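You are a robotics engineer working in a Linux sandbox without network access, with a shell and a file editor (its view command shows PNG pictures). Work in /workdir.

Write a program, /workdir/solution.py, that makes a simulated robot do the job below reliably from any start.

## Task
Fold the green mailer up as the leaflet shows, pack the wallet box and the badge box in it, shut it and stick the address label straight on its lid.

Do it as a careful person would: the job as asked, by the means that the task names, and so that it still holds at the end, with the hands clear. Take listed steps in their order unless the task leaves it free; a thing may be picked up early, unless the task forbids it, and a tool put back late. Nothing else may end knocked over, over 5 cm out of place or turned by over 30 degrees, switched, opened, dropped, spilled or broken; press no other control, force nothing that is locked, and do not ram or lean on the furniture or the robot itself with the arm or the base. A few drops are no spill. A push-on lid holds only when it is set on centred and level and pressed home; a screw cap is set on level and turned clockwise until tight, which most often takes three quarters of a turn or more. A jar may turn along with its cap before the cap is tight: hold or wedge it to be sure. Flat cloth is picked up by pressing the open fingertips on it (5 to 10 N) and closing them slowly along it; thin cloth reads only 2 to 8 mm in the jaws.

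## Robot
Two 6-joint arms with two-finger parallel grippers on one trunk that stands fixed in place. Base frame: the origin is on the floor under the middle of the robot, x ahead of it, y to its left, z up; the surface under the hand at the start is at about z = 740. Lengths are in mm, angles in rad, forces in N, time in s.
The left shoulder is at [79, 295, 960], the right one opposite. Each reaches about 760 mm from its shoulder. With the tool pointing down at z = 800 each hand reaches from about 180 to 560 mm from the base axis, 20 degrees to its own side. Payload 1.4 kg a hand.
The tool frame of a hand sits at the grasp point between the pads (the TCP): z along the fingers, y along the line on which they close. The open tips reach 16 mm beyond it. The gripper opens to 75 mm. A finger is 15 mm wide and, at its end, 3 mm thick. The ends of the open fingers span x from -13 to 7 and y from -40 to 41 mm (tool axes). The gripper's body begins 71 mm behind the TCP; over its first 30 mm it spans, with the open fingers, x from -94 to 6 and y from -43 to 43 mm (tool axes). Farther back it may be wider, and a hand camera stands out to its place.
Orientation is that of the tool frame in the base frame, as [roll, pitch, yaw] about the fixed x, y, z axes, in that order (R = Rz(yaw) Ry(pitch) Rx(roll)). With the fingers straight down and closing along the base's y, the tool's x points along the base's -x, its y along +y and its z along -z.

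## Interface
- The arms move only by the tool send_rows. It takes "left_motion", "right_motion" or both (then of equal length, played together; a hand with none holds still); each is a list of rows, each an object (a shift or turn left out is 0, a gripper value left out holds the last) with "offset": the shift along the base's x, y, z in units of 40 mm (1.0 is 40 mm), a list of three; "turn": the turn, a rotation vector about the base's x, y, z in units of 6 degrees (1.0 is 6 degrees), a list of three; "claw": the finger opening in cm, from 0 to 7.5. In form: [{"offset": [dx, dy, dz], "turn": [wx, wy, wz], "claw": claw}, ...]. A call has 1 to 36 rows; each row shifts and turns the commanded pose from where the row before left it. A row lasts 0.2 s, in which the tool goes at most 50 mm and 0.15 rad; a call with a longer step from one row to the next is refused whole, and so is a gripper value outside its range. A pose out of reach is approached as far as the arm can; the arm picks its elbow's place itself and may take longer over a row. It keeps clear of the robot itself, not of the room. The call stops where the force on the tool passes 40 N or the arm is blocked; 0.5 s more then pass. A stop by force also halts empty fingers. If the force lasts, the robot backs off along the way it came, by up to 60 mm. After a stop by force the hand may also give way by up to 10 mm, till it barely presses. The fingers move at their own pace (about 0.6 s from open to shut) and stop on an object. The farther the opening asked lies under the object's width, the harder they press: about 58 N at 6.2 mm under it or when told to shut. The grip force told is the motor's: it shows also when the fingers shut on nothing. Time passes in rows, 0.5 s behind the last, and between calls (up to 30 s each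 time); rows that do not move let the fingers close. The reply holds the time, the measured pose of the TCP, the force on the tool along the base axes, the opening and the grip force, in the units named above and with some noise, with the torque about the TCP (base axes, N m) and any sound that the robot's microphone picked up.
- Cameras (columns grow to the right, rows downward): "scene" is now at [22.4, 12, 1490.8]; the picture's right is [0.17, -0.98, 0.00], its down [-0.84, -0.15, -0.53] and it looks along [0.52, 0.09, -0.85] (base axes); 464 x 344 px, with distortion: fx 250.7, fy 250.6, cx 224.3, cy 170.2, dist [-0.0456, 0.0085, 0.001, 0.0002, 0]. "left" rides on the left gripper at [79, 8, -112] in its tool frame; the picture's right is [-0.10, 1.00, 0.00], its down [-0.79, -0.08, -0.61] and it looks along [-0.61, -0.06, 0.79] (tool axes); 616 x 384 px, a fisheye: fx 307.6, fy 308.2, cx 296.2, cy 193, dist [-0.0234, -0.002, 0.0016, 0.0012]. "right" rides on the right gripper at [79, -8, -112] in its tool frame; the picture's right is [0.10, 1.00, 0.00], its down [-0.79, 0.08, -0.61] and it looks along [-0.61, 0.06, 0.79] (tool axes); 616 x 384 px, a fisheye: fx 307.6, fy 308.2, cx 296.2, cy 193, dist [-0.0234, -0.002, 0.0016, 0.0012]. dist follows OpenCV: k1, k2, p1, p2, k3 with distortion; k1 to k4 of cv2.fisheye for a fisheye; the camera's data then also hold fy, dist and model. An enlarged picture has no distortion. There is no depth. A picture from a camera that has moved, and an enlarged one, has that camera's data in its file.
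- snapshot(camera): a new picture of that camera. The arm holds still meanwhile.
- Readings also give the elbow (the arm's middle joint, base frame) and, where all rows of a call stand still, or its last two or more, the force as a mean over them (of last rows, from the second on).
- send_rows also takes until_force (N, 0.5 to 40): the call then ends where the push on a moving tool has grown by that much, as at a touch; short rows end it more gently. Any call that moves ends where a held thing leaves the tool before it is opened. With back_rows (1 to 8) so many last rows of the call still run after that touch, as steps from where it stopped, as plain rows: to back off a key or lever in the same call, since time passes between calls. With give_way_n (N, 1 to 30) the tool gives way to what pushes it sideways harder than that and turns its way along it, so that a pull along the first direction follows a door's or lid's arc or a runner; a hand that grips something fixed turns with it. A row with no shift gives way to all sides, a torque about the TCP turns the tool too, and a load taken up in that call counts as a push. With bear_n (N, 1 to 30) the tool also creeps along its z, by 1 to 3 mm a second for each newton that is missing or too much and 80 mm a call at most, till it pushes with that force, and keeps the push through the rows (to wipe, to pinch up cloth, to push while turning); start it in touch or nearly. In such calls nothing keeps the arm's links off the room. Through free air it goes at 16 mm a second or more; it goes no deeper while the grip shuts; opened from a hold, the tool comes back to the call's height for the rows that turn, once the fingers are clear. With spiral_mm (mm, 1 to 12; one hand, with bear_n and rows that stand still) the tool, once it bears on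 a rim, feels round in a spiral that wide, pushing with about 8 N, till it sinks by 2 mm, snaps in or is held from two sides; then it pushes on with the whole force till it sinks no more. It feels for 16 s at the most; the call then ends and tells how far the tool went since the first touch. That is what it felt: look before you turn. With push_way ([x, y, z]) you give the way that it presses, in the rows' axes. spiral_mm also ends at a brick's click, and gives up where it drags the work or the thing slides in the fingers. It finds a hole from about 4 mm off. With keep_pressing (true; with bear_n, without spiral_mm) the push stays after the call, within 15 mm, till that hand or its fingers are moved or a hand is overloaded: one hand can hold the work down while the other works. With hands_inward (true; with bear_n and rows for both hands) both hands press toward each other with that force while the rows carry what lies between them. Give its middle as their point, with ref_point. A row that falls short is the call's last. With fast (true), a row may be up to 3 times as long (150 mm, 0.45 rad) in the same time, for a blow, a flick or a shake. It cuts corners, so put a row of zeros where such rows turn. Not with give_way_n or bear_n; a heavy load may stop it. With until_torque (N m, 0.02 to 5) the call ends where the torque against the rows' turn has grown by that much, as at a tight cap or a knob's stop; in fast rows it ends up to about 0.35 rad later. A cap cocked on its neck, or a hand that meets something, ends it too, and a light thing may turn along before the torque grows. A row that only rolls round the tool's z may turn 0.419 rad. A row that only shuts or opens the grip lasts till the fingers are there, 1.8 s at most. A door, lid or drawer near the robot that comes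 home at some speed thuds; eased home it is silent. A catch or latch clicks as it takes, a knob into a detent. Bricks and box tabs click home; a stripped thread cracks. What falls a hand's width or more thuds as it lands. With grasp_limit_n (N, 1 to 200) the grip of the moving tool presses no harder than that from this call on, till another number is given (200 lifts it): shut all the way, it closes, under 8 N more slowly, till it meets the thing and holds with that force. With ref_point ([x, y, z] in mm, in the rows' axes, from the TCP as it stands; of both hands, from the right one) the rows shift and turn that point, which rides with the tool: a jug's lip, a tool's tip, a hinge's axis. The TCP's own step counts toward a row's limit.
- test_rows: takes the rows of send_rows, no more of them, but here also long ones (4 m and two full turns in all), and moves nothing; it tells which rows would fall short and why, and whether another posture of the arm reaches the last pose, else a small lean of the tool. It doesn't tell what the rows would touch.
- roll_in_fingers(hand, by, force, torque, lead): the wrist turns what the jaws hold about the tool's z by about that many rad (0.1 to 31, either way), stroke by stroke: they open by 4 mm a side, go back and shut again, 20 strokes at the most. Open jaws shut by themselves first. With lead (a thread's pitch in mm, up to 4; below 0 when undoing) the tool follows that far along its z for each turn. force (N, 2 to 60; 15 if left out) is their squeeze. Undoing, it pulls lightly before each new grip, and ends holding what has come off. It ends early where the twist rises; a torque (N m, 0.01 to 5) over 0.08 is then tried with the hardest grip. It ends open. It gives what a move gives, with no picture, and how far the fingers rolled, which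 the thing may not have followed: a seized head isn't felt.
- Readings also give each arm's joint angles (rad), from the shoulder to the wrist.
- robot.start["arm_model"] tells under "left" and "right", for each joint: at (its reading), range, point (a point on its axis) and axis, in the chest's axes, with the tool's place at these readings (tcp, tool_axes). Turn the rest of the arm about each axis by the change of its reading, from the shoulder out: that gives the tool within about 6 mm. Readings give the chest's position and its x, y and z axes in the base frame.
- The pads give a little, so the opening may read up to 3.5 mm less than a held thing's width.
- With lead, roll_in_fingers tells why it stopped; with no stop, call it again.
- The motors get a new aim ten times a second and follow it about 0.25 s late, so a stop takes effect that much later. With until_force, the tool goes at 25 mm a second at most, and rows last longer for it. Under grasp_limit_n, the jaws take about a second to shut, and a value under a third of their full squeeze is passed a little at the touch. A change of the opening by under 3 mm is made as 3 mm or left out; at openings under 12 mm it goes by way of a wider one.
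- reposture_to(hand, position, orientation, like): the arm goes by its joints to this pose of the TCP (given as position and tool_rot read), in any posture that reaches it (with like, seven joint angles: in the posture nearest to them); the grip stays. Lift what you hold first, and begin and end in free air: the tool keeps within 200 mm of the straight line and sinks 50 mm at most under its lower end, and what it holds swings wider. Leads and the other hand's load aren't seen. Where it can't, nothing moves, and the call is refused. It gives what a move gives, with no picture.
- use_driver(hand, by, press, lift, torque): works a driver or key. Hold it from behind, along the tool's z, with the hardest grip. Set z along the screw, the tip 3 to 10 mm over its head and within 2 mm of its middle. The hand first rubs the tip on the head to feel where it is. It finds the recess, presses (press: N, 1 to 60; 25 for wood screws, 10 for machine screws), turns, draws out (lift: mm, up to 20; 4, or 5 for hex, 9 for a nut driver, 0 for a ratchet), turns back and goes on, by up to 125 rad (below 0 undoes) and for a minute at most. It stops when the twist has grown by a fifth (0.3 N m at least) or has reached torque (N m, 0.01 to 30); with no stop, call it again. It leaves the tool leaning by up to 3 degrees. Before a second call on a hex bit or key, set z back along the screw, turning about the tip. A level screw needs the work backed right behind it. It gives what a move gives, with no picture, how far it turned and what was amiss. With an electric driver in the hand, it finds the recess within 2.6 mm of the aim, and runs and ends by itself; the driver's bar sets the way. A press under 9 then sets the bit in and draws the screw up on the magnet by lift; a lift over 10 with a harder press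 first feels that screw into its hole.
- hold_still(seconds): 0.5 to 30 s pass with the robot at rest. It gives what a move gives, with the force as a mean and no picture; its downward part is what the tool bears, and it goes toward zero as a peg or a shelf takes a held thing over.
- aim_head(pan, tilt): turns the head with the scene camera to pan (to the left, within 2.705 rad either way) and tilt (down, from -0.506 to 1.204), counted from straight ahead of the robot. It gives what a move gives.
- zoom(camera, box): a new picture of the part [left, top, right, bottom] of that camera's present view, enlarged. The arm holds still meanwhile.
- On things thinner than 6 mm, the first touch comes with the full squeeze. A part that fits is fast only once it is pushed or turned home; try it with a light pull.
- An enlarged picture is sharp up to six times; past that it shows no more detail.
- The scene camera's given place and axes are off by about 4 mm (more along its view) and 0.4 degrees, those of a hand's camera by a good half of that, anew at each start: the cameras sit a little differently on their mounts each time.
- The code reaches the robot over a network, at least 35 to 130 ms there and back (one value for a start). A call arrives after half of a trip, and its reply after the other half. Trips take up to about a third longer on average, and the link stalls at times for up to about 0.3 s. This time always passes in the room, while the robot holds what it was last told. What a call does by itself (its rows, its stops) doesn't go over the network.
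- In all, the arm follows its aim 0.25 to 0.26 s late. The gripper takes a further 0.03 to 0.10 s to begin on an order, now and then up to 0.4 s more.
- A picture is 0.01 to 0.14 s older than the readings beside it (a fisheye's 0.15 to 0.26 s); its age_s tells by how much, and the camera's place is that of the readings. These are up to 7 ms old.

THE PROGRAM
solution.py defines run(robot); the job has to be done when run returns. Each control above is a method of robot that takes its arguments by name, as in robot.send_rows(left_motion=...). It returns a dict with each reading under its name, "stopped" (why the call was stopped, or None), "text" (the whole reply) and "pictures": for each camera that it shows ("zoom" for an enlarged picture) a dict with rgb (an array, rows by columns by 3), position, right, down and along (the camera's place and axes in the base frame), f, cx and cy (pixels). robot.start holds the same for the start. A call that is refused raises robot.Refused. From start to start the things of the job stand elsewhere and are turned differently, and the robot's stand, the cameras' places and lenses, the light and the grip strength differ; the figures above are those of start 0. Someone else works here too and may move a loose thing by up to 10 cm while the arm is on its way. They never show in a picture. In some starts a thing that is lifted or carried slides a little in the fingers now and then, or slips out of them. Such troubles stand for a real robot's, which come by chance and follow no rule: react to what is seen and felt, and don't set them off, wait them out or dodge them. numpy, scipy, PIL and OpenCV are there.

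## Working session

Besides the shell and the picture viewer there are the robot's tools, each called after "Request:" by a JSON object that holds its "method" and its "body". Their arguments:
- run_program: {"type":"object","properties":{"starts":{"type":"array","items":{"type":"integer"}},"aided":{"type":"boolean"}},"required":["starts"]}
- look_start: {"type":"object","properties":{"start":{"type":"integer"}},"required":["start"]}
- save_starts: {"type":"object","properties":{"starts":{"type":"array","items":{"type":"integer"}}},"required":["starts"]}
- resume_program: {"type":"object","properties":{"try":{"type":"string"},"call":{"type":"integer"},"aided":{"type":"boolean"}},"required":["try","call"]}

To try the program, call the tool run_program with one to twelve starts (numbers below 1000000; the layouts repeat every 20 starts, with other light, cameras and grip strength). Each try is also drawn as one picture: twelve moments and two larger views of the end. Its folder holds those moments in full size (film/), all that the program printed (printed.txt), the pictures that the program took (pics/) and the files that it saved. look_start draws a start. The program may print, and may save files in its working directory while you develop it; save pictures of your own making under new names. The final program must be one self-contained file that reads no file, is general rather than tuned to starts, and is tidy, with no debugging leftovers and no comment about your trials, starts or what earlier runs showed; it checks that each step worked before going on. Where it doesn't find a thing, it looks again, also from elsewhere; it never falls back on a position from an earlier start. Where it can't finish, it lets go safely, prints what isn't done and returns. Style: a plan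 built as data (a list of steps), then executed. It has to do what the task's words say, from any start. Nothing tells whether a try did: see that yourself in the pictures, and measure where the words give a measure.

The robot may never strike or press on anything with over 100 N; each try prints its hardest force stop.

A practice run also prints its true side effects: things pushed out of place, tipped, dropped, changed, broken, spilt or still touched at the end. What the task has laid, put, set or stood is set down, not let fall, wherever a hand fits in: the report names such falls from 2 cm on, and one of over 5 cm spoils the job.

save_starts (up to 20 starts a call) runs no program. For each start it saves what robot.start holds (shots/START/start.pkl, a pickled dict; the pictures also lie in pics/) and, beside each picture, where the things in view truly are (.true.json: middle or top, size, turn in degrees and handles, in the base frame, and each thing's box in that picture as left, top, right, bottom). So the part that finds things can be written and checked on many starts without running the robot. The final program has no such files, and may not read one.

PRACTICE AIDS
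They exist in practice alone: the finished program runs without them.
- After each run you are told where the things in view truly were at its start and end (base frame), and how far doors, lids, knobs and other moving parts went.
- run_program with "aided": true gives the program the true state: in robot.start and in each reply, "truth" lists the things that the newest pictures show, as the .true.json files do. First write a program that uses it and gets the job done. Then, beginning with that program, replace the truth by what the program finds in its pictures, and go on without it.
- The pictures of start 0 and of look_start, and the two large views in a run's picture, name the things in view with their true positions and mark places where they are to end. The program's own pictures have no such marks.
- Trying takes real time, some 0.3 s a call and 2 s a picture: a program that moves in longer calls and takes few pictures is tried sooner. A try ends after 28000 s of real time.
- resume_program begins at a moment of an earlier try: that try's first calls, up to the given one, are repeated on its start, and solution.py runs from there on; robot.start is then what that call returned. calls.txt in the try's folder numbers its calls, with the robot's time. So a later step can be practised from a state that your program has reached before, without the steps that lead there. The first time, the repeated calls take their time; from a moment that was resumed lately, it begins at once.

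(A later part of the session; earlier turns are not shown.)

```bash
cd /workdir && ls && wc -l dev/*.py && cp -r dev dev_bak_ctx22 && cat dev/h_plan.py
```

```text
__pycache__
dev
dev_bak_ctx13
dev_bak_ctx15
dev_bak_ctx16
dev_bak_ctx17
dev_bak_ctx18
dev_bak_ctx20
dev_bak_ctx21
pics
runs
shots
solution.py
start0
tools
   498 dev/a_core.py
   378 dev/a_core_v1.py
   155 dev/b_blank.py
   201 dev/c_model.py
   150 dev/c_sight.py
    88 dev/c_things.py
    42 dev/cal_dev.py
   215 dev/d_hands.py
   245 dev/d_look.py
    50 dev/dbg.py
    24 dev/e1.py
    33 dev/e10.py
    37 dev/e11.py
    14 dev/e12.py
    40 dev/e13.py
    29 dev/e14.py
     7 dev/e15.py
     8 dev/e16.py
    25 dev/e17.py
     9 dev/e18.py
    20 dev/e19.py
    34 dev/e2.py
    13 dev/e20.py
    17 dev/e21.py
     8 dev/e22.py
     3 dev/e23.py
    25 dev/e24.py
    12 dev/e25.py
    11 dev/e26.py
    25 dev/e27.py
    19 dev/e28.py
    11 dev/e29.py
    27 dev/e3.py
     5 dev/e30.py
    10 dev/e31.py
     7 dev/e32.py
     5 dev/e33.py
    15 dev/e34.py
    16 dev/e35.py
    19 dev/e36.py
    22 dev/e37.py
    23 dev/e38.py
    51 dev/e4.py
     1 dev/e40.py
    42 dev/e41.py
    51 dev/e42.py
    38 dev/e43.py
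    50 dev/e44.py
     6 dev/e45.py
    30 dev/e5.py
    36 dev/e6.py
    34 dev/e7.py
    25 dev/e8.py
    24 dev/e9.py
   378 dev/e_fold.py
   149 dev/e_move.py
   260 dev/f_pack.py
   153 dev/g_label.py
   144 dev/h_plan.py
    29 dev/kin0.py
    55 dev/lib0.py
    66 dev/old_bear.py
    13 dev/old_clamp.py
   130 dev/x_dev.py
    27 dev/x_help.py
  4387 total


# ---------------------------------------------------------------- the plan

class Step(NamedTuple):
    """Something to do: the act with its arguments, and how to see and to tell that it is done.

    done gets the hands and the number of tries made; without it, a step is done once its act has gone through."""
    what: str
    act: tuple
    done: object = None
    creases: tuple = ()
    place: tuple = None
    see: tuple = ()
    tries: int = 4


def folded(least, relent=0):
    """The check that one of some creases is folded as far as given; each try lowers the demand by some degrees."""
    return lambda hands, tries: any(hands.mailer.angles[name] >= angle - relent * tries for name, angle in least.items())


def edge_lifted(side):
    """The check that a finger can get under a side's outer edge, or that its wall is up already."""
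    def check(hands, tries):
        height = hands.mailer.at(f"{side} inner wall", WAY[side] * 206, 0)[2] - TABLE
        return height >= 10 - 3.5 * tries or hands.mailer.angles[f"{side} outer wall"] >= 15
    return check


def parked(name):
    return lambda hands, tries: parking(hands, name, hands.things[name].frame[:3, 3]) < 25 * (1 + tries)


def packed(name):
    return lambda hands, tries: name not in hands.things


def latched(wall):
    return lambda hands, tries: wall in hands.latched


def ready_to_tuck(hands, tries):
    lid, flap = hands.mailer.angles["lid"], hands.mailer.angles["flap"]
    return lid >= 62 or (lid <= 50 + 3 * tries and flap >= 57 - 2 * tries)


def pressed_home(hands, tries):
    return tries > 0 and hands.mailer.angles["lid"] >= 86


def label_on_lid(hands, tries):
    return hands.stuck is not None


def make_plan():
    """The steps in groups. Within a group, a step that has come undone is done again."""
    middle, ears = (410, 10, -90), [f"{side} {end} ear" for side in SIDES for end in ("front", "back")]
    plan = [
        [Step("find the things and where the hands truly are", (survey,))],
        [Step(f"slide the {name} aside", (park, name), parked(name), see=(find_boxes,)) for name in GOODS],
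        [Step("crease the front wall", (lift_edge, "front wall", (-30, 30, -45, 45), 45),
              folded({"front wall": 18}, 1), ("front wall",), (365, 20, -80)),
         Step("crease the left wing", (lift_edge, "left wing", (14,), 40),
              folded({"left wing": 15, "back wall": 30}, 1), ("left wing",), (365, 20, -80)),
         Step("stand the back wall up", (swing_wall, "back wall"),
              folded({"back wall": 76}, 3), ("back wall", "lid", "left wing", "right wing"), (380, 20, -80))],
        [Step("stand the front wall up", (swing_wall, "front wall"),
              folded({"front wall": 82}, 3), ("front wall", "left front ear", "right front ear"), (420, 15, -100))],
        [Step(f"fold the {ear} in", (fold_ear, *ear.split()[:2]), folded({ear: 72}, 3), (ear,), (395, 10, -90)) for ear in ears]]
    for side in SIDES:
        outer, _, inner = walls = tuple(side_walls(side))
        plan.append([
            Step(f"crease the {inner}", (lift_edge, inner, (25, -25), 30, 0.5), edge_lifted(side), (inner,), middle),
            *(Step(f"tip the {end} wall upright", (tip_wall, end), folded({f"{end} wall": least}, 4), (f"{end} wall",), middle)
              for end, least in (("back", 75), ("front", 80)) if side == "left"),
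            Step(f"close the {side} side", (close_side, side), latched(outer), walls + tuple(ears), middle)])
    plan += [[Step(f"pack the {name}", (pack, name), packed(name), place=(385, 10, -90), see=(partial(look_for_box, name=name),))] for name in GOODS]
    bend = Step("bend the lid down", (bend_lid,), folded({"lid": 29}, 0.5), ("lid",), middle, (look_at_lid,))
    tuck = Step("tuck the flap in", (tuck_lid,), folded({"lid": 62}), ("lid",), middle, (look_at_lid,))
    press = Step("press the lid home", (press_lid,), pressed_home, ("lid",), middle, (look_at_lid,))
    lay = Step("lay the label on the lid", (lay_label,), label_on_lid, ("lid",), middle, (look_for_label,))
    smooth = Step("smooth the label down", (smooth_label,), None, ("lid",), middle, (look_for_label, look_at_lid))
    refold = Step("fold the flap again", (refold_flap,), ready_to_tuck, ("lid",), middle, (look_at_lid,))
    tabs = [Step(f"fold the {tab}", (fold_tab, side, tab), done, (tab, "lid"), middle) for side, tab, done in (
        ("right", "flap", None), ("right", "flap", folded({"flap": 26, "lid": 27})),
        *((side, f"{side} wing", folded({f"{side} wing": 89, "lid": 29}, 2)) for side in SIDES))]
    return plan + [[*tabs, bend, refold, tuck, press], [lay, smooth, bend, refold, tuck, press._replace(done=folded({"lid": 86}))]]


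def survey(hands):
    hands.rig.move({side: [Mark(hands.home(side), 0)] * 2 for side in SIDES})
    find_blank(hands)
    calibrate(hands)
    find_label(hands)
    find_boxes(hands)


def attempt(hands, step):
    """Try a step once and look at what came of it. Tells whether its act went through."""
    before, through = hands.mailer, True
    try:
        for _ in range(4):
            if step.place is None or hands.pinch or not make_room(hands, step.place, *step.act):
                break
            hands.clear()
            look(hands)
        before = hands.mailer
        step.act[0](hands, *step.act[1:])
    except Trouble as trouble:
        print(f"Trying to {step.what}: {trouble}.")
        through = False
    hands.clear(upset=not through)
    if before is not None:
        look(hands, before, step.creases)
    for see in step.see:
        see(hands)
    return through


def execute(hands, plan):
    """Work the groups off, taking each from the plan when all its steps are done."""
    while plan:
        tries, through = dict.fromkeys((step.what for step in plan[0]), 0), set()
        while step := next((step for step in plan[0] if not (
                step.done(hands, tries[step.what]) if step.done else step.what in through)), None):
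            if tries[step.what] == step.tries:
                raise Trouble(f"{step.tries} tries to {step.what} have failed")
            for arm in hands.arms.values():
                arm.shunned = arm.shunned if tries[step.what] else []
            tries[step.what] += 1
            if attempt(hands, step):
                through.add(step.what)
        del plan[0]


def run(robot):
    hands, plan = Hands(Rig(robot)), make_plan()
    try:
        execute(hands, plan)
        print("The mailer is packed, shut and labelled.")
    except (Trouble, robot.Refused) as trouble:
        hands.clear(upset=True)
        print(f"Stopped, as {trouble}. Not done: {'; '.join(step.what for group in plan for step in group)}.")
```

```bash
cd /workdir && cat dev/e_fold.py
```

```text
# ---------------------------------------------------------------- folding

def reach_of(panel):
    """How far a panel reaches from its crease."""
    _, outline, at, out = PANELS[panel]
    return ((outline - at[:2]) @ out[:2]).max()


class Straddle:
    """The jaws set across a crease. Places are given outward from the crease and above the table."""

    def __init__(self, mailer, panel, station, lean, face):
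        _, _, at, out = PANELS[panel]
        along = np.cross(out, UP)
        self.rot = mailer.place[:3, :3] @ turn(out, lean) @ pointing(face=face * along)
        self.foot, self.out = carry(mailer.place, at * (1, 1, 0) + station * np.abs(along)), mailer.way(out)
        self.inner, self.reach = -np.sign(self.rot[:, 1] @ self.out), reach_of(panel)

    def tool(self, outward, height, roll, width):
        """The pose with the inner fingertip at a place and the hand rolled inward by so many degrees."""
        rot = turn(np.cross(self.out, UP), roll) @ self.rot
        place = self.foot + outward * self.out + (height + 5.5 * abs(rot[2, 0])) * UP
        return holding(rot, TIP + (0, self.inner * width / 2, 0), place)


def straddles(hands, side, panel, stations, path, shapes=None, touched=(*PANELS, "table"), other=None):
    """The ways to set the jaws across a crease, each with its ease, the best first."""
    ways = [Straddle(hands.mailer, panel, station, lean, face)
            for station in stations for lean in range(-50, 51, 10) for face in (1, -1)]
    tools, widths = np.array([[mark.tool for mark in path(way)] for way in ways]), [m.claw for m in path(ways[0])]
    scores = hands.rate(side, tools, widths, shapes, touched, other)
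    merit = np.minimum(scores, 1.1) + [-0.6 * way.rot[2, 2] for way in ways]
    return [(merit[i], scores[i], ways[i]) for i in np.argsort(-merit)]


BEHIND = 7


def crease_path(way, roll):
    return [Mark(way.tool(-BEHIND, CARD + up, r, 70), 70) for up, r in ((30, 6), (0, -2), (0, roll / 2), (0, roll), (30, roll))]


def crease(hands, side, way, roll, spare):
    """Press behind the crease with one fingertip, feel for the panel's edge with the other and roll it up.

    A first short stroke lifts the edge off the table. The jaws are to span the panel and so much to spare."""
    rig, arm, behind = hands.rig, hands.arms[side], BEHIND
    wide, tight = min(way.reach + 18, 75), way.reach - 12

    def set_at(tilt, width, claw=None, rows=1, force=20):
        tool = way.tool(-behind, CARD, tilt, width)
        return Mark(tool, claw, -min(force, strongest(arm, tool)) * UP - 0.1 * force * way.out, rows)

    def set_down():
        rig.move({side: [way.tool(-behind, CARD + 8, 6, wide)]}, step=12)
        rig.settle(side, 2.5, 2)
        rig.move({side: [set_at(6, wide, rows=2, force=3), set_at(6, wide, rows=4)]}, step=8)

    def catches(tilt):
        rig.move({side: [set_at(tilt + 2, wide, wide, 3), set_at(tilt, wide, rows=2),
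                         set_at(tilt, way.reach + 5, tight, 9)]}, slips=1, grasp_limit_n=5)
        return arm.width > tight + 3

    def roll_up(tilt, angle, seconds):
        rig.move({side: [set_at(r, arm.width) for r in np.linspace(tilt, angle, 5)]}, step=7, slips=1, grasp_limit_n=6)
        kept = arm.width > tight + 5
        rig.wait(seconds if kept else 0.5)
        rig.move({side: [Mark(arm.aim, 75, 0.6 * arm.wanted), set_at(angle, 75, rows=2, force=0)]
                  + [Mark(way.tool(-behind, CARD + 8, r, wide), wide) for r in np.linspace(angle, 6, 4)]}, step=15, slips=1)
        return kept

    hands.travel(side, way.tool(-behind, CARD + 28, 6, wide), wide)
    tilt = 3.5
    for angle, seconds in ((20, 2), (roll, 9), (roll, 9)):
        set_down()
        tilt = next((tilt for tilt in np.arange(tilt, -6, -1.5) if catches(tilt)), None)
        if tilt is None or not catches(tilt - 2):
            raise Trouble("the fingertip doesn't find the edge of the card")
        astray = arm.width - way.reach - spare
        if roll_up(tilt - 2, angle, seconds) and angle == roll:
            return
        behind -= np.clip(0.8 * astray, -4, 4)
        tilt -= angle == roll


def lift_edge(hands, panel, stations, roll, spare=4):
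    """Bend a flat panel up far enough for a finger to get under it. The outer fingertip has to stay on the table."""
    options, roll = [], roll - 0.5 * max(hands.mailer.angles[panel], 0)
    for side in SIDES:
        for merit, score, way in straddles(hands, side, panel, stations, lambda way: crease_path(way, roll))[:12]:
            force = np.mean([strongest(hands.arms[side], mark.tool).clip(0, 22) for mark in crease_path(way, roll)[1:4:2]])
            inside = (way.foot[0] + 70 * way.out[0] - hands.near - 10) / 20
            options.append((merit + force / 11 + min(inside, 1), min(score, inside, (force - 12) / 8), side, way))
    _, score, side, way = max(options, key=lambda option: option[0])
    hands.need(score, f"get under the {panel}")
    hands.draw_back(OTHER[side])
    crease(hands, side, way, roll, spare)
    hands.rig.move({side: [way.tool(-BEHIND, 45, 6, 75)]})
    hands.mailer = hands.mailer.folded({panel: 0.5 * (roll + hands.mailer.angles[panel])})


def push(hands, side, stages, spots, what, seconds=9, back=1, width=0):
    """One hand holds the base down while the other pushes through the stages, waits, and goes part of the way back."""
    holder, shapes = OTHER[side], [stage.mailer for stage in stages]
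    tools, score = hands.lay_out(side, stages)
    hold, room = hands.find_hold(holder, spots, shapes, filling(hands.arms[side], tools), width)
    if room < 0.8:
        hold, room = hands.find_hold(holder, spots, shapes, np.array([[*stage.tip, 25] for stage in stages]), width)
        tools, score = hands.lay_out(side, stages, filling(hands.arms[holder], hold.tool, width))
    hands.need(min(score, room), what)
    hold_down(hands, holder, hold)
    hands.travel(side, tools[0])
    hands.rig.move({side: [Mark(tool, force=1.5 * stage.way) for tool, stage in zip(tools[1:-back], stages[1:])]}, step=9)
    hands.rig.wait(seconds)
    hands.rig.move({side: list(tools[-back:])}, step=15)
    hands.mailer = stages[-1].mailer


def on_panel(mailer, angles, panel, x, y, off=0.0, **more):
    """The stage in which the fingertips push on a panel's outer face, or stand off from it."""
    shape = mailer.folded(angles)
    return Stage(shape.at(panel, x, y, -off), shape.way(UP, panel), shape, **more)


def hold_down(hands, side, hold):
    """Press the mailer down with a hand, unless it does so there already."""
    arm = hands.arms[side]
    pressing = np.linalg.norm(arm.wanted) > 5
    if not pressing or np.linalg.norm(gap(arm.aim, hold.tool)) > 0.01:
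        if pressing:
            hands.let_go(side)
        if ease(arm, raised(hold.tool, 25)[None], hold.claw, [], other=hands.filled(OTHER[side]))[0] < 1:
            hands.draw_back(OTHER[side])
        hands.press(side, hold)


# For each wall: the tab by which it is swung, where that is pinched, the slants to try, and the push per 100 degrees.
SWINGS = {"back wall": ("wing", (96, 168), np.arange(-15, 46, 7.5), 2.4),
          "front wall": ("front ear", (98, -84), -np.arange(15, 61, 7.5), 2.4)}


def plan_swing(hands, side, wall, end):
    """The best way in which a hand goes to a tab, swings the wall over to an angle and back, and leaves."""
    m, way = hands.mailer, WAY[side]
    tab, (x, y), slants, _ = SWINGS[wall]
    tab, start, fingers = f"{side} {tab}", max(m.angles[wall], 5), turn(UP, way * slants) @ (-way, 0, 0)
    grasps = np.concatenate([hand((way * x, y, CARD / 2), fingers, face * np.cross(fingers, UP)) for face in (1, -1)])
    shapes = [m.folded({wall: a, "lid": 0, tab: 0}) for a in np.r_[np.linspace(start, end, 8), 0.8 * end, 0.6 * end]]
    steep = max(m.angles[tab] - 22, 0) * (start < 30)
    bends = [(first, middle, last) for first in (20 + steep / 2 if start < 30 else m.angles[tab]) + np.array([0, 10, 20])
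             for middle in (0, -10) + (10,) * (wall == "back wall") for last in (-10, -20, -30)]
    swings = np.concatenate([
        np.stack([shape.folded({tab: np.interp(shape.angles[wall], (start, 88, 142), bend)}).frames[tab] @ grasps
                  for shape in shapes], 1) for bend in bends])
    rots, spot = swings[:, :1, :3, :3], m.at(tab, way * x, y)
    lowest = spot[2] - np.abs(rots[..., 2, :2]) @ (5.5, 20.5)
    astride = holding(rots, TIP, spot + np.maximum(TABLE + 3 - lowest, 0)[..., None] * UP)
    outside = pose(38 * unit(np.tan(np.radians(steep)) * UP - unit(rots[..., 2] * (1, 1, 0)))) @ astride
    paths = np.concatenate([raised(outside, 25), outside, astride, swings, swings[:, -1:] @ pose((0, 0, -55))], 1)
    scores = np.minimum(hands.rate(side, paths[:, :2], 36), hands.rate(
        side, paths[:, 1:], [36, 36] + [0] * 10 + [30], [m, m, *shapes, shapes[-1]], (tab, PANELS[tab][0])))
    best = (np.minimum(scores, 1.1) - np.linspace(0, 0.05, len(scores))).argmax()
    return scores[best], paths[best], shapes


def swing_wall(hands, wall):
    """Pinch a tab that stands off the table and swing its wall far over, so that it springs back to nearly upright."""
    tab, (x, y) = SWINGS[wall][:2]
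    sides = [side for side in SIDES if hands.mailer.at(f"{side} {tab}", WAY[side] * x, y)[2] > TABLE + 7] or ["left"]
    for end in (142, 134, 125, 105, 80):
        score, path, shapes, side = max(((*plan_swing(hands, side, wall, end), side) for side in sides), key=lambda plan: plan[0])
        if score > 0.5:
            break
    hold, room = hands.find_hold(OTHER[side], on_side_wall(-WAY[side]), shapes, filling(hands.arms[side], path), 66)
    hands.need(min(score, room, (end - 70) / 72, (end - hands.mailer.angles[wall] / 0.6) / 25), f"swing the {wall} up")
    hold_down(hands, OTHER[side], hold)
    hands.travel(side, path[0], claw=36)
    lifts = [Mark(tool, force=(0.5 + SWINGS[wall][3] * shape.angles[wall] / 100) * shape.way(UP, wall))
             for tool, shape in zip(path[4:-3], shapes[1:])]
    hands.rig.move({side: [path[1], path[2], Mark(path[3], 0, rows=5), *lifts]}, step=9, grasp_limit_n=45)
    hands.rig.wait(10)
    hands.rig.move({side: [*path[-3:-1], Mark(path[-2], 30, rows=3), path[-1]]}, step=12)
    hands.mailer = shapes[-1]


def on_side_wall(way):
    return [(way * x, y) for x, y in ((165, 0), (175, 0), (187, 0))]


def fold_ear(hands, side, end):
    m, ear, way, sign = hands.mailer, f"{side} {end} ear", WAY[side], -1 if end == "front" else 1
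    start = m.angles[ear]
    steps = [(start, 18), (start, 2)] + [(a, 0) for a in (30, 60, 85, 105, 125) if a > start + 10] + [(105, 4), (75, 18)]
    reached = np.maximum.accumulate([a for a, _ in steps])
    wall = f"{end} wall"
    stages = [on_panel(m, {ear: a, wall: m.angles[wall] - np.interp(a, (85, 125), (0, 6))}, ear,
                       way * 116, sign * np.interp(far, (30, 85, 125), (67, 72, 67)), off)
              for (a, off), far in zip(steps, reached)]
    spots = [(-way * x, y) for x in (25, 45, 5) for y in (0, -20, 20)]
    push(hands, side, stages, spots, f"fold the {ear}", back=2)


def bear_on_ears(hands, side, *ends):
    """Lay the fingers' edges on one or both ears of a side and draw them down and toward the middle.

    That stands their walls upright, which brings the ears' tops below the fold of the side walls."""
    m, way, both = hands.mailer, WAY[side], len(ends) > 1
    ears = {f"{side} {end} ear": -1 if end == "front" else 1 for end in ends}
    upright = {f"{end} wall": 92 for end in ends} | {ear: max(m.angles[ear], 84) for ear in ears}
    shapes = [m.folded({f"{side} wing": -10})] * 3 + [m.folded(upright | {f"{side} wing": -20})] * 2
    spots = np.array([[shape.at(ear, way * 109, sign * 103.4) for ear, sign in ears.items()] for shape in shapes])
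    widths = (np.linalg.norm(spots[:, -1] - spots[:, 0], axis=1) - (6, 6, 6, 8, 20)).clip(0, 75)
    onward = (0, 0, 0, 1, 4) if both else -sum(ears.values()) * np.array([0, 0, 1, 3, 9])
    places = spots.mean(1) + m.way(np.c_[np.zeros(5), onward, (22, 0, 0, 0, -3)])
    leans = [(45, 1, (-12, 0, 7.5)), (35, 1, (-7, 0, 13))] + [(lean, face, TIP) for lean in (0, 15) for face in (1, -1)]
    paths = np.array([holding(m.place[:3, :3] @ turn((0, 1, 0), way * lean) @ pointing(face=(-way * face, 0, 0)),
                              edge, places) for lean, face, edge in leans])
    scores = hands.rate(side, paths, widths, shapes, tuple(ears), hands.filled(OTHER[side]))
    best = (np.minimum(scores, 0.8) - np.linspace(0, 0.2, len(leans))).argmax()
    hands.need(scores[best], "stand the walls up")
    forces = np.minimum((5, 14, 14, 14) if both else (4, 9, 9, 7), strongest(hands.arms[side], paths[best, -1]))
    hands.travel(side, paths[best, 0], widths[0])
    hands.rig.settle(side, 3, 2)
    hands.rig.move({side: [Mark(tool, width, -force * UP, 4, True)
                           for tool, width, force in zip(paths[best, 1:], widths[1:], forces)]}, step=6, slips=2, grasp_limit_n=30)
    hands.mailer = shapes[-1].folded({f"{side} wing": m.angles[f"{side} wing"]})


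def tip_wall(hands, end):
    """Folding its ears leaves a wall leaning back, by the friction in its crease. Tip it upright once."""
    bear_on_ears(hands, "right", end)
    hands.rig.wait(3)
    hands.let_go("right", 35)
    hands.mailer = hands.mailer.folded({f"{end} wall": 80})


# The way of the jaws that close a side. Each mark holds the inner fingertip's place (outward from the outer wall's
# crease and above the table), the hand's tilt, the opening, and the push downward and inward.
# The fingertip doesn't slide on the card under load, so it keeps its distance from the crease that is to fold.
WALL_UNDER = [(140, 16, 50, 0, 0, 0), (127, 7, 50, 0, 0, 0), (108, 7, 50, 0, 0, 0), (104, 20, 50, 0, 0, 0),
              (97, 39, 50, 0, 0, 0), (79, 67, 48, 10, 0, 0), (48, 91, 46, 20, 0, 0.5), (4, 103, 44, 20, 0, 1),
              (50, 90, 46, 20, 0, 0)]
WALL_BEHIND = [(90, 58, 48, 20, 0, 0), (66, 40, 50, 20, 0, 0), (48, 61, 48, 30, 0, 0.5), (22, 75, 46, 44, 0, 1)]
# Pushed close above the wall's top and drawn away from it, it is this that folds, and not the inner wall.
WALL_OVER = [(-8, 77, 46, 50, 0, 2), (-18, 76, 44, 52, 1, 3.5), (-27, 73, 40, 54, 2.5, 3), (-35, 68, 35, 56, 3, 2),
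             (-42, 62, 30, 58, 3.5, 0.5), (-39, 69, 33, 56, 2, 0)]
# The flat of the finger folds the wall's top as far as it goes; its spring then drives the tab down into the slot.
WALL_IRON = [(-30, 67, 45, 46, 1, 2), (-21, 61, 55, 39, 2, 2), (-21, 56, 55, 39, 6, 2), (-21, 50, 55, 39, 18, 2),
             (-22, 48, 55, 41, 22, 1)]
WALL_DOWN = [(-28, 52, 35, 37, 2, 2), (-33, 40, 10, 35, 2, 1), (-33, 28, 0, 35, 3, 0), (-22, 22, 0, 24, 2, 0),
             (-14, 18, 0, 16, 2, 0), (-8.5, 14, 0, 0, 3, 0)]
WALL_AGAIN = [(-11, 13, 0, 14, 1, 0), (-8.5, 12, 0, 0, 3, 0)]
WALL_UP = [(-14, 13, 0, 16, 0, 0), (-25, 24, 0, 27, 0, 1), (-35, 46, 12, 38, 0, 2), (-37, 63, 32, 46, 0, 2)]
WALL_OFF = [(-22, 58, 55, 41, 0, 0), (-22, 74, 55, 58, 0, 0), (8, 105, 50, 58, 0, 0)]


def wall_marks(way, path, hardest=0):
    return [Mark(way.tool(x, z, -tilt, width or 10), width, -min(down, hardest) * UP - inward * way.out,
                 1 + 2 * bool(down), bool(width)) for x, z, tilt, width, down, inward in path]


def side_walls(side):
    return [f"{side} {name}" for name in ("outer wall", "wall top", "inner wall")]


def closed_side(side):
    return (*side_walls(side), f"{side} front ear", f"{side} back ear")


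def tuck_ears(hands, side):
    """Push both ears of a side far in with the open fingers, or they would jam the rising wall."""
    m, way, ears = hands.mailer, WAY[side], [f"{side} front ear", f"{side} back ear"]
    start = min(m.angles[ear] for ear in ears)
    moments = [(start, start - 25, 30), (start, start - 15, 0), (90, 90, 0), (115, 115, 0), (140, 140, 0), (90, 80, 0), (85, 70, 30)]
    shapes = [m.folded(dict.fromkeys(ears, angle)) for angle, _, _ in moments]
    ends = np.array([[m.folded({ear: angle}).at(ear, way * 114, y, -4) + height * UP for ear, y in zip(ears, (-72, 72))]
                     for _, angle, height in moments])
    widths = np.linalg.norm(ends[:, 1] - ends[:, 0], axis=1).clip(30, 55) - 2
    paths = np.array([holding(m.place[:3, :3] @ turn((1, 0, 0), slant) @ turn((0, 1, 0), way * lean)
                              @ pointing(face=(way * face, 0, 0)), TIP, ends.mean(1))
                      for slant in (0, 6) for lean, face in ((46, 1), (40, 1), (35, -1), (45, -1), (25, -1))])
    scores = hands.rate(side, paths, widths, shapes, ears, hands.filled(OTHER[side]))
    best = (np.minimum(scores, 0.8) - np.linspace(0, 0.1, len(paths))).argmax()
    hands.need(scores[best], f"push the {side} ears in")
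    marks = [Mark(tool, width, m.way((-way * push, 0, 0)), gradual=True)
             for tool, width, push in zip(paths[best], widths, (0, 0, 1, 2, 3, 0, 0))]
    hands.travel(side, marks[0].tool, widths[0])
    hands.rig.move({side: marks[1:5]}, step=8, grasp_limit_n=25)
    hands.rig.wait(9)
    hands.rig.move({side: marks[5:]}, step=8)
    hands.mailer = shapes[-1]


def on_wall_top(mailer, side):
    """Poses that bear on the top of a closed side wall: with the fingers' sloping edge, and then with their tips."""
    way = WAY[side]
    leans = [(45, 1, (-12, 0, 7.5)), (35, 1, (-7, 0, 13))] + [(lean, face, TIP) for lean in (15, 0) for face in (1, -1)]
    return np.array([holding(mailer.place[:3, :3] @ turn(UP, yaw) @ turn((0, 1, 0), way * lean)
                             @ pointing(face=(-way * face, 0, 0)), edge, mailer.at("base", way * 78, -7, 62))
                     for lean, face, edge in leans for yaw in (0, -25, 25)])


def wall_hold(hands, side, other):
    """The best pose in which to bear on a closed side wall, and its ease."""
    tools = on_wall_top(hands.mailer, side)
    scores = hands.rate(side, np.stack([raised(tools, 25), tools], 1), 0, touched=closed_side(side), other=other)
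    best = (np.minimum(scores, 0.8) - np.linspace(0, 0.2, len(scores))).argmax()
    return Mark(tools[best], 0), scores[best]


def squared(side):
    return dict.fromkeys((*closed_side(side), "front wall", "back wall"), 89)


def close_side(hands, side):
    """Close a side, which is done when its tab has clicked. A wall that stays upright only lacks a push on its top."""
    rig, rise = hands.rig, hands.mailer.angles[f"{side} outer wall"]
    if rise < 35:
        rig.heard = ""
    elif rise > 80 and "click" not in rig.heard:
        hold, room = wall_hold(hands, side, None)
        hands.need(room, f"press on the {side} wall")
        hands.draw_back(OTHER[side])
        hands.press(side, hold, 15)
        hands.let_go(side)
    try:
        if "click" not in rig.heard:
            roll_wall(hands, side)
    finally:
        if "click" in rig.heard:
            hands.mailer = hands.mailer.folded(squared(side))
            hands.latched |= set(squared(side))


def roll_wall(hands, side):
    """Raise a side wall, fold it over the ears and squeeze it till its tab clicks into the floor."""
    m, rig, holder, walls = hands.mailer, hands.rig, OTHER[side], side_walls(side)
    flat_yet = bool(m.angles[walls[0]] < 35)
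    rise = WALL_UNDER * flat_yet + WALL_BEHIND + WALL_OVER
    shut, whole = m.folded(squared(side) | {f"{side} wing": -15}), rise + WALL_IRON + WALL_DOWN + WALL_OFF
    spots = [(-WAY[side] * x, y) for x in (25, 10, 40, 55) for y in (0, -20, 20)]
    shapes, options = [m] * (len(rise) - 7) + [shut] * (len(whole) - len(rise) + 7), []
    second = m.angles[f"{holder} outer wall"] > 80
    for _, score, way in straddles(hands, side, walls[0], (0, -10, 10), lambda way: wall_marks(way, whole),
                                      shapes, (*closed_side(side), "table", "base"))[:8]:
        marks = wall_marks(way, whole[len(rise) - 8:])
        filled = np.vstack([filling(hands.arms[side], *mark[:2]) for mark in marks])
        hold, room = wall_hold(hands, holder, filled) if second else hands.find_hold(holder, spots, [m], filled)
        hardest = 1.1 * strongest(hands.arms[side], wall_marks(way, WALL_IRON)[-1].tool)
        options.append((min(score, room, (hardest - 14) / 7, 0.9), -len(options), way, hardest, hold))
        if options[-1][0] >= 0.9:
            break
    score, _, way, hardest, hold = max(options, key=lambda option: option[:2])
    hands.need(score, f"close the {side} side")

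    def go(path, step=6):
        rig.move({side: wall_marks(way, path, hardest)}, step=step, slips=5, grasp_limit_n=30)

    hands.draw_back(side)
    hands.press(holder, hold, 17 if second else 24)
    if second and flat_yet and min(m.angles[ear] for ear in closed_side(side)[3:]) < 83:
        tuck_ears(hands, side)
    hands.travel(side, *wall_marks(way, rise)[0][:2])
    go(rise[1:], 8)
    if not second:
        hands.mailer = m.folded(dict(zip(walls, (90, 40, 45))))
        hands.let_go(holder)
        bear_on_ears(hands, holder, "front", "back")
    go(WALL_IRON)
    for _ in range(3):
        if "click" in rig.heard:
            break
        rig.wait(9)
        go(WALL_DOWN + 2 * WALL_AGAIN + WALL_UP + WALL_IRON)
    go(WALL_OFF, 10)
    hands.mailer = hands.mailer.folded(dict(zip(walls, (55, 50, 65))))
```

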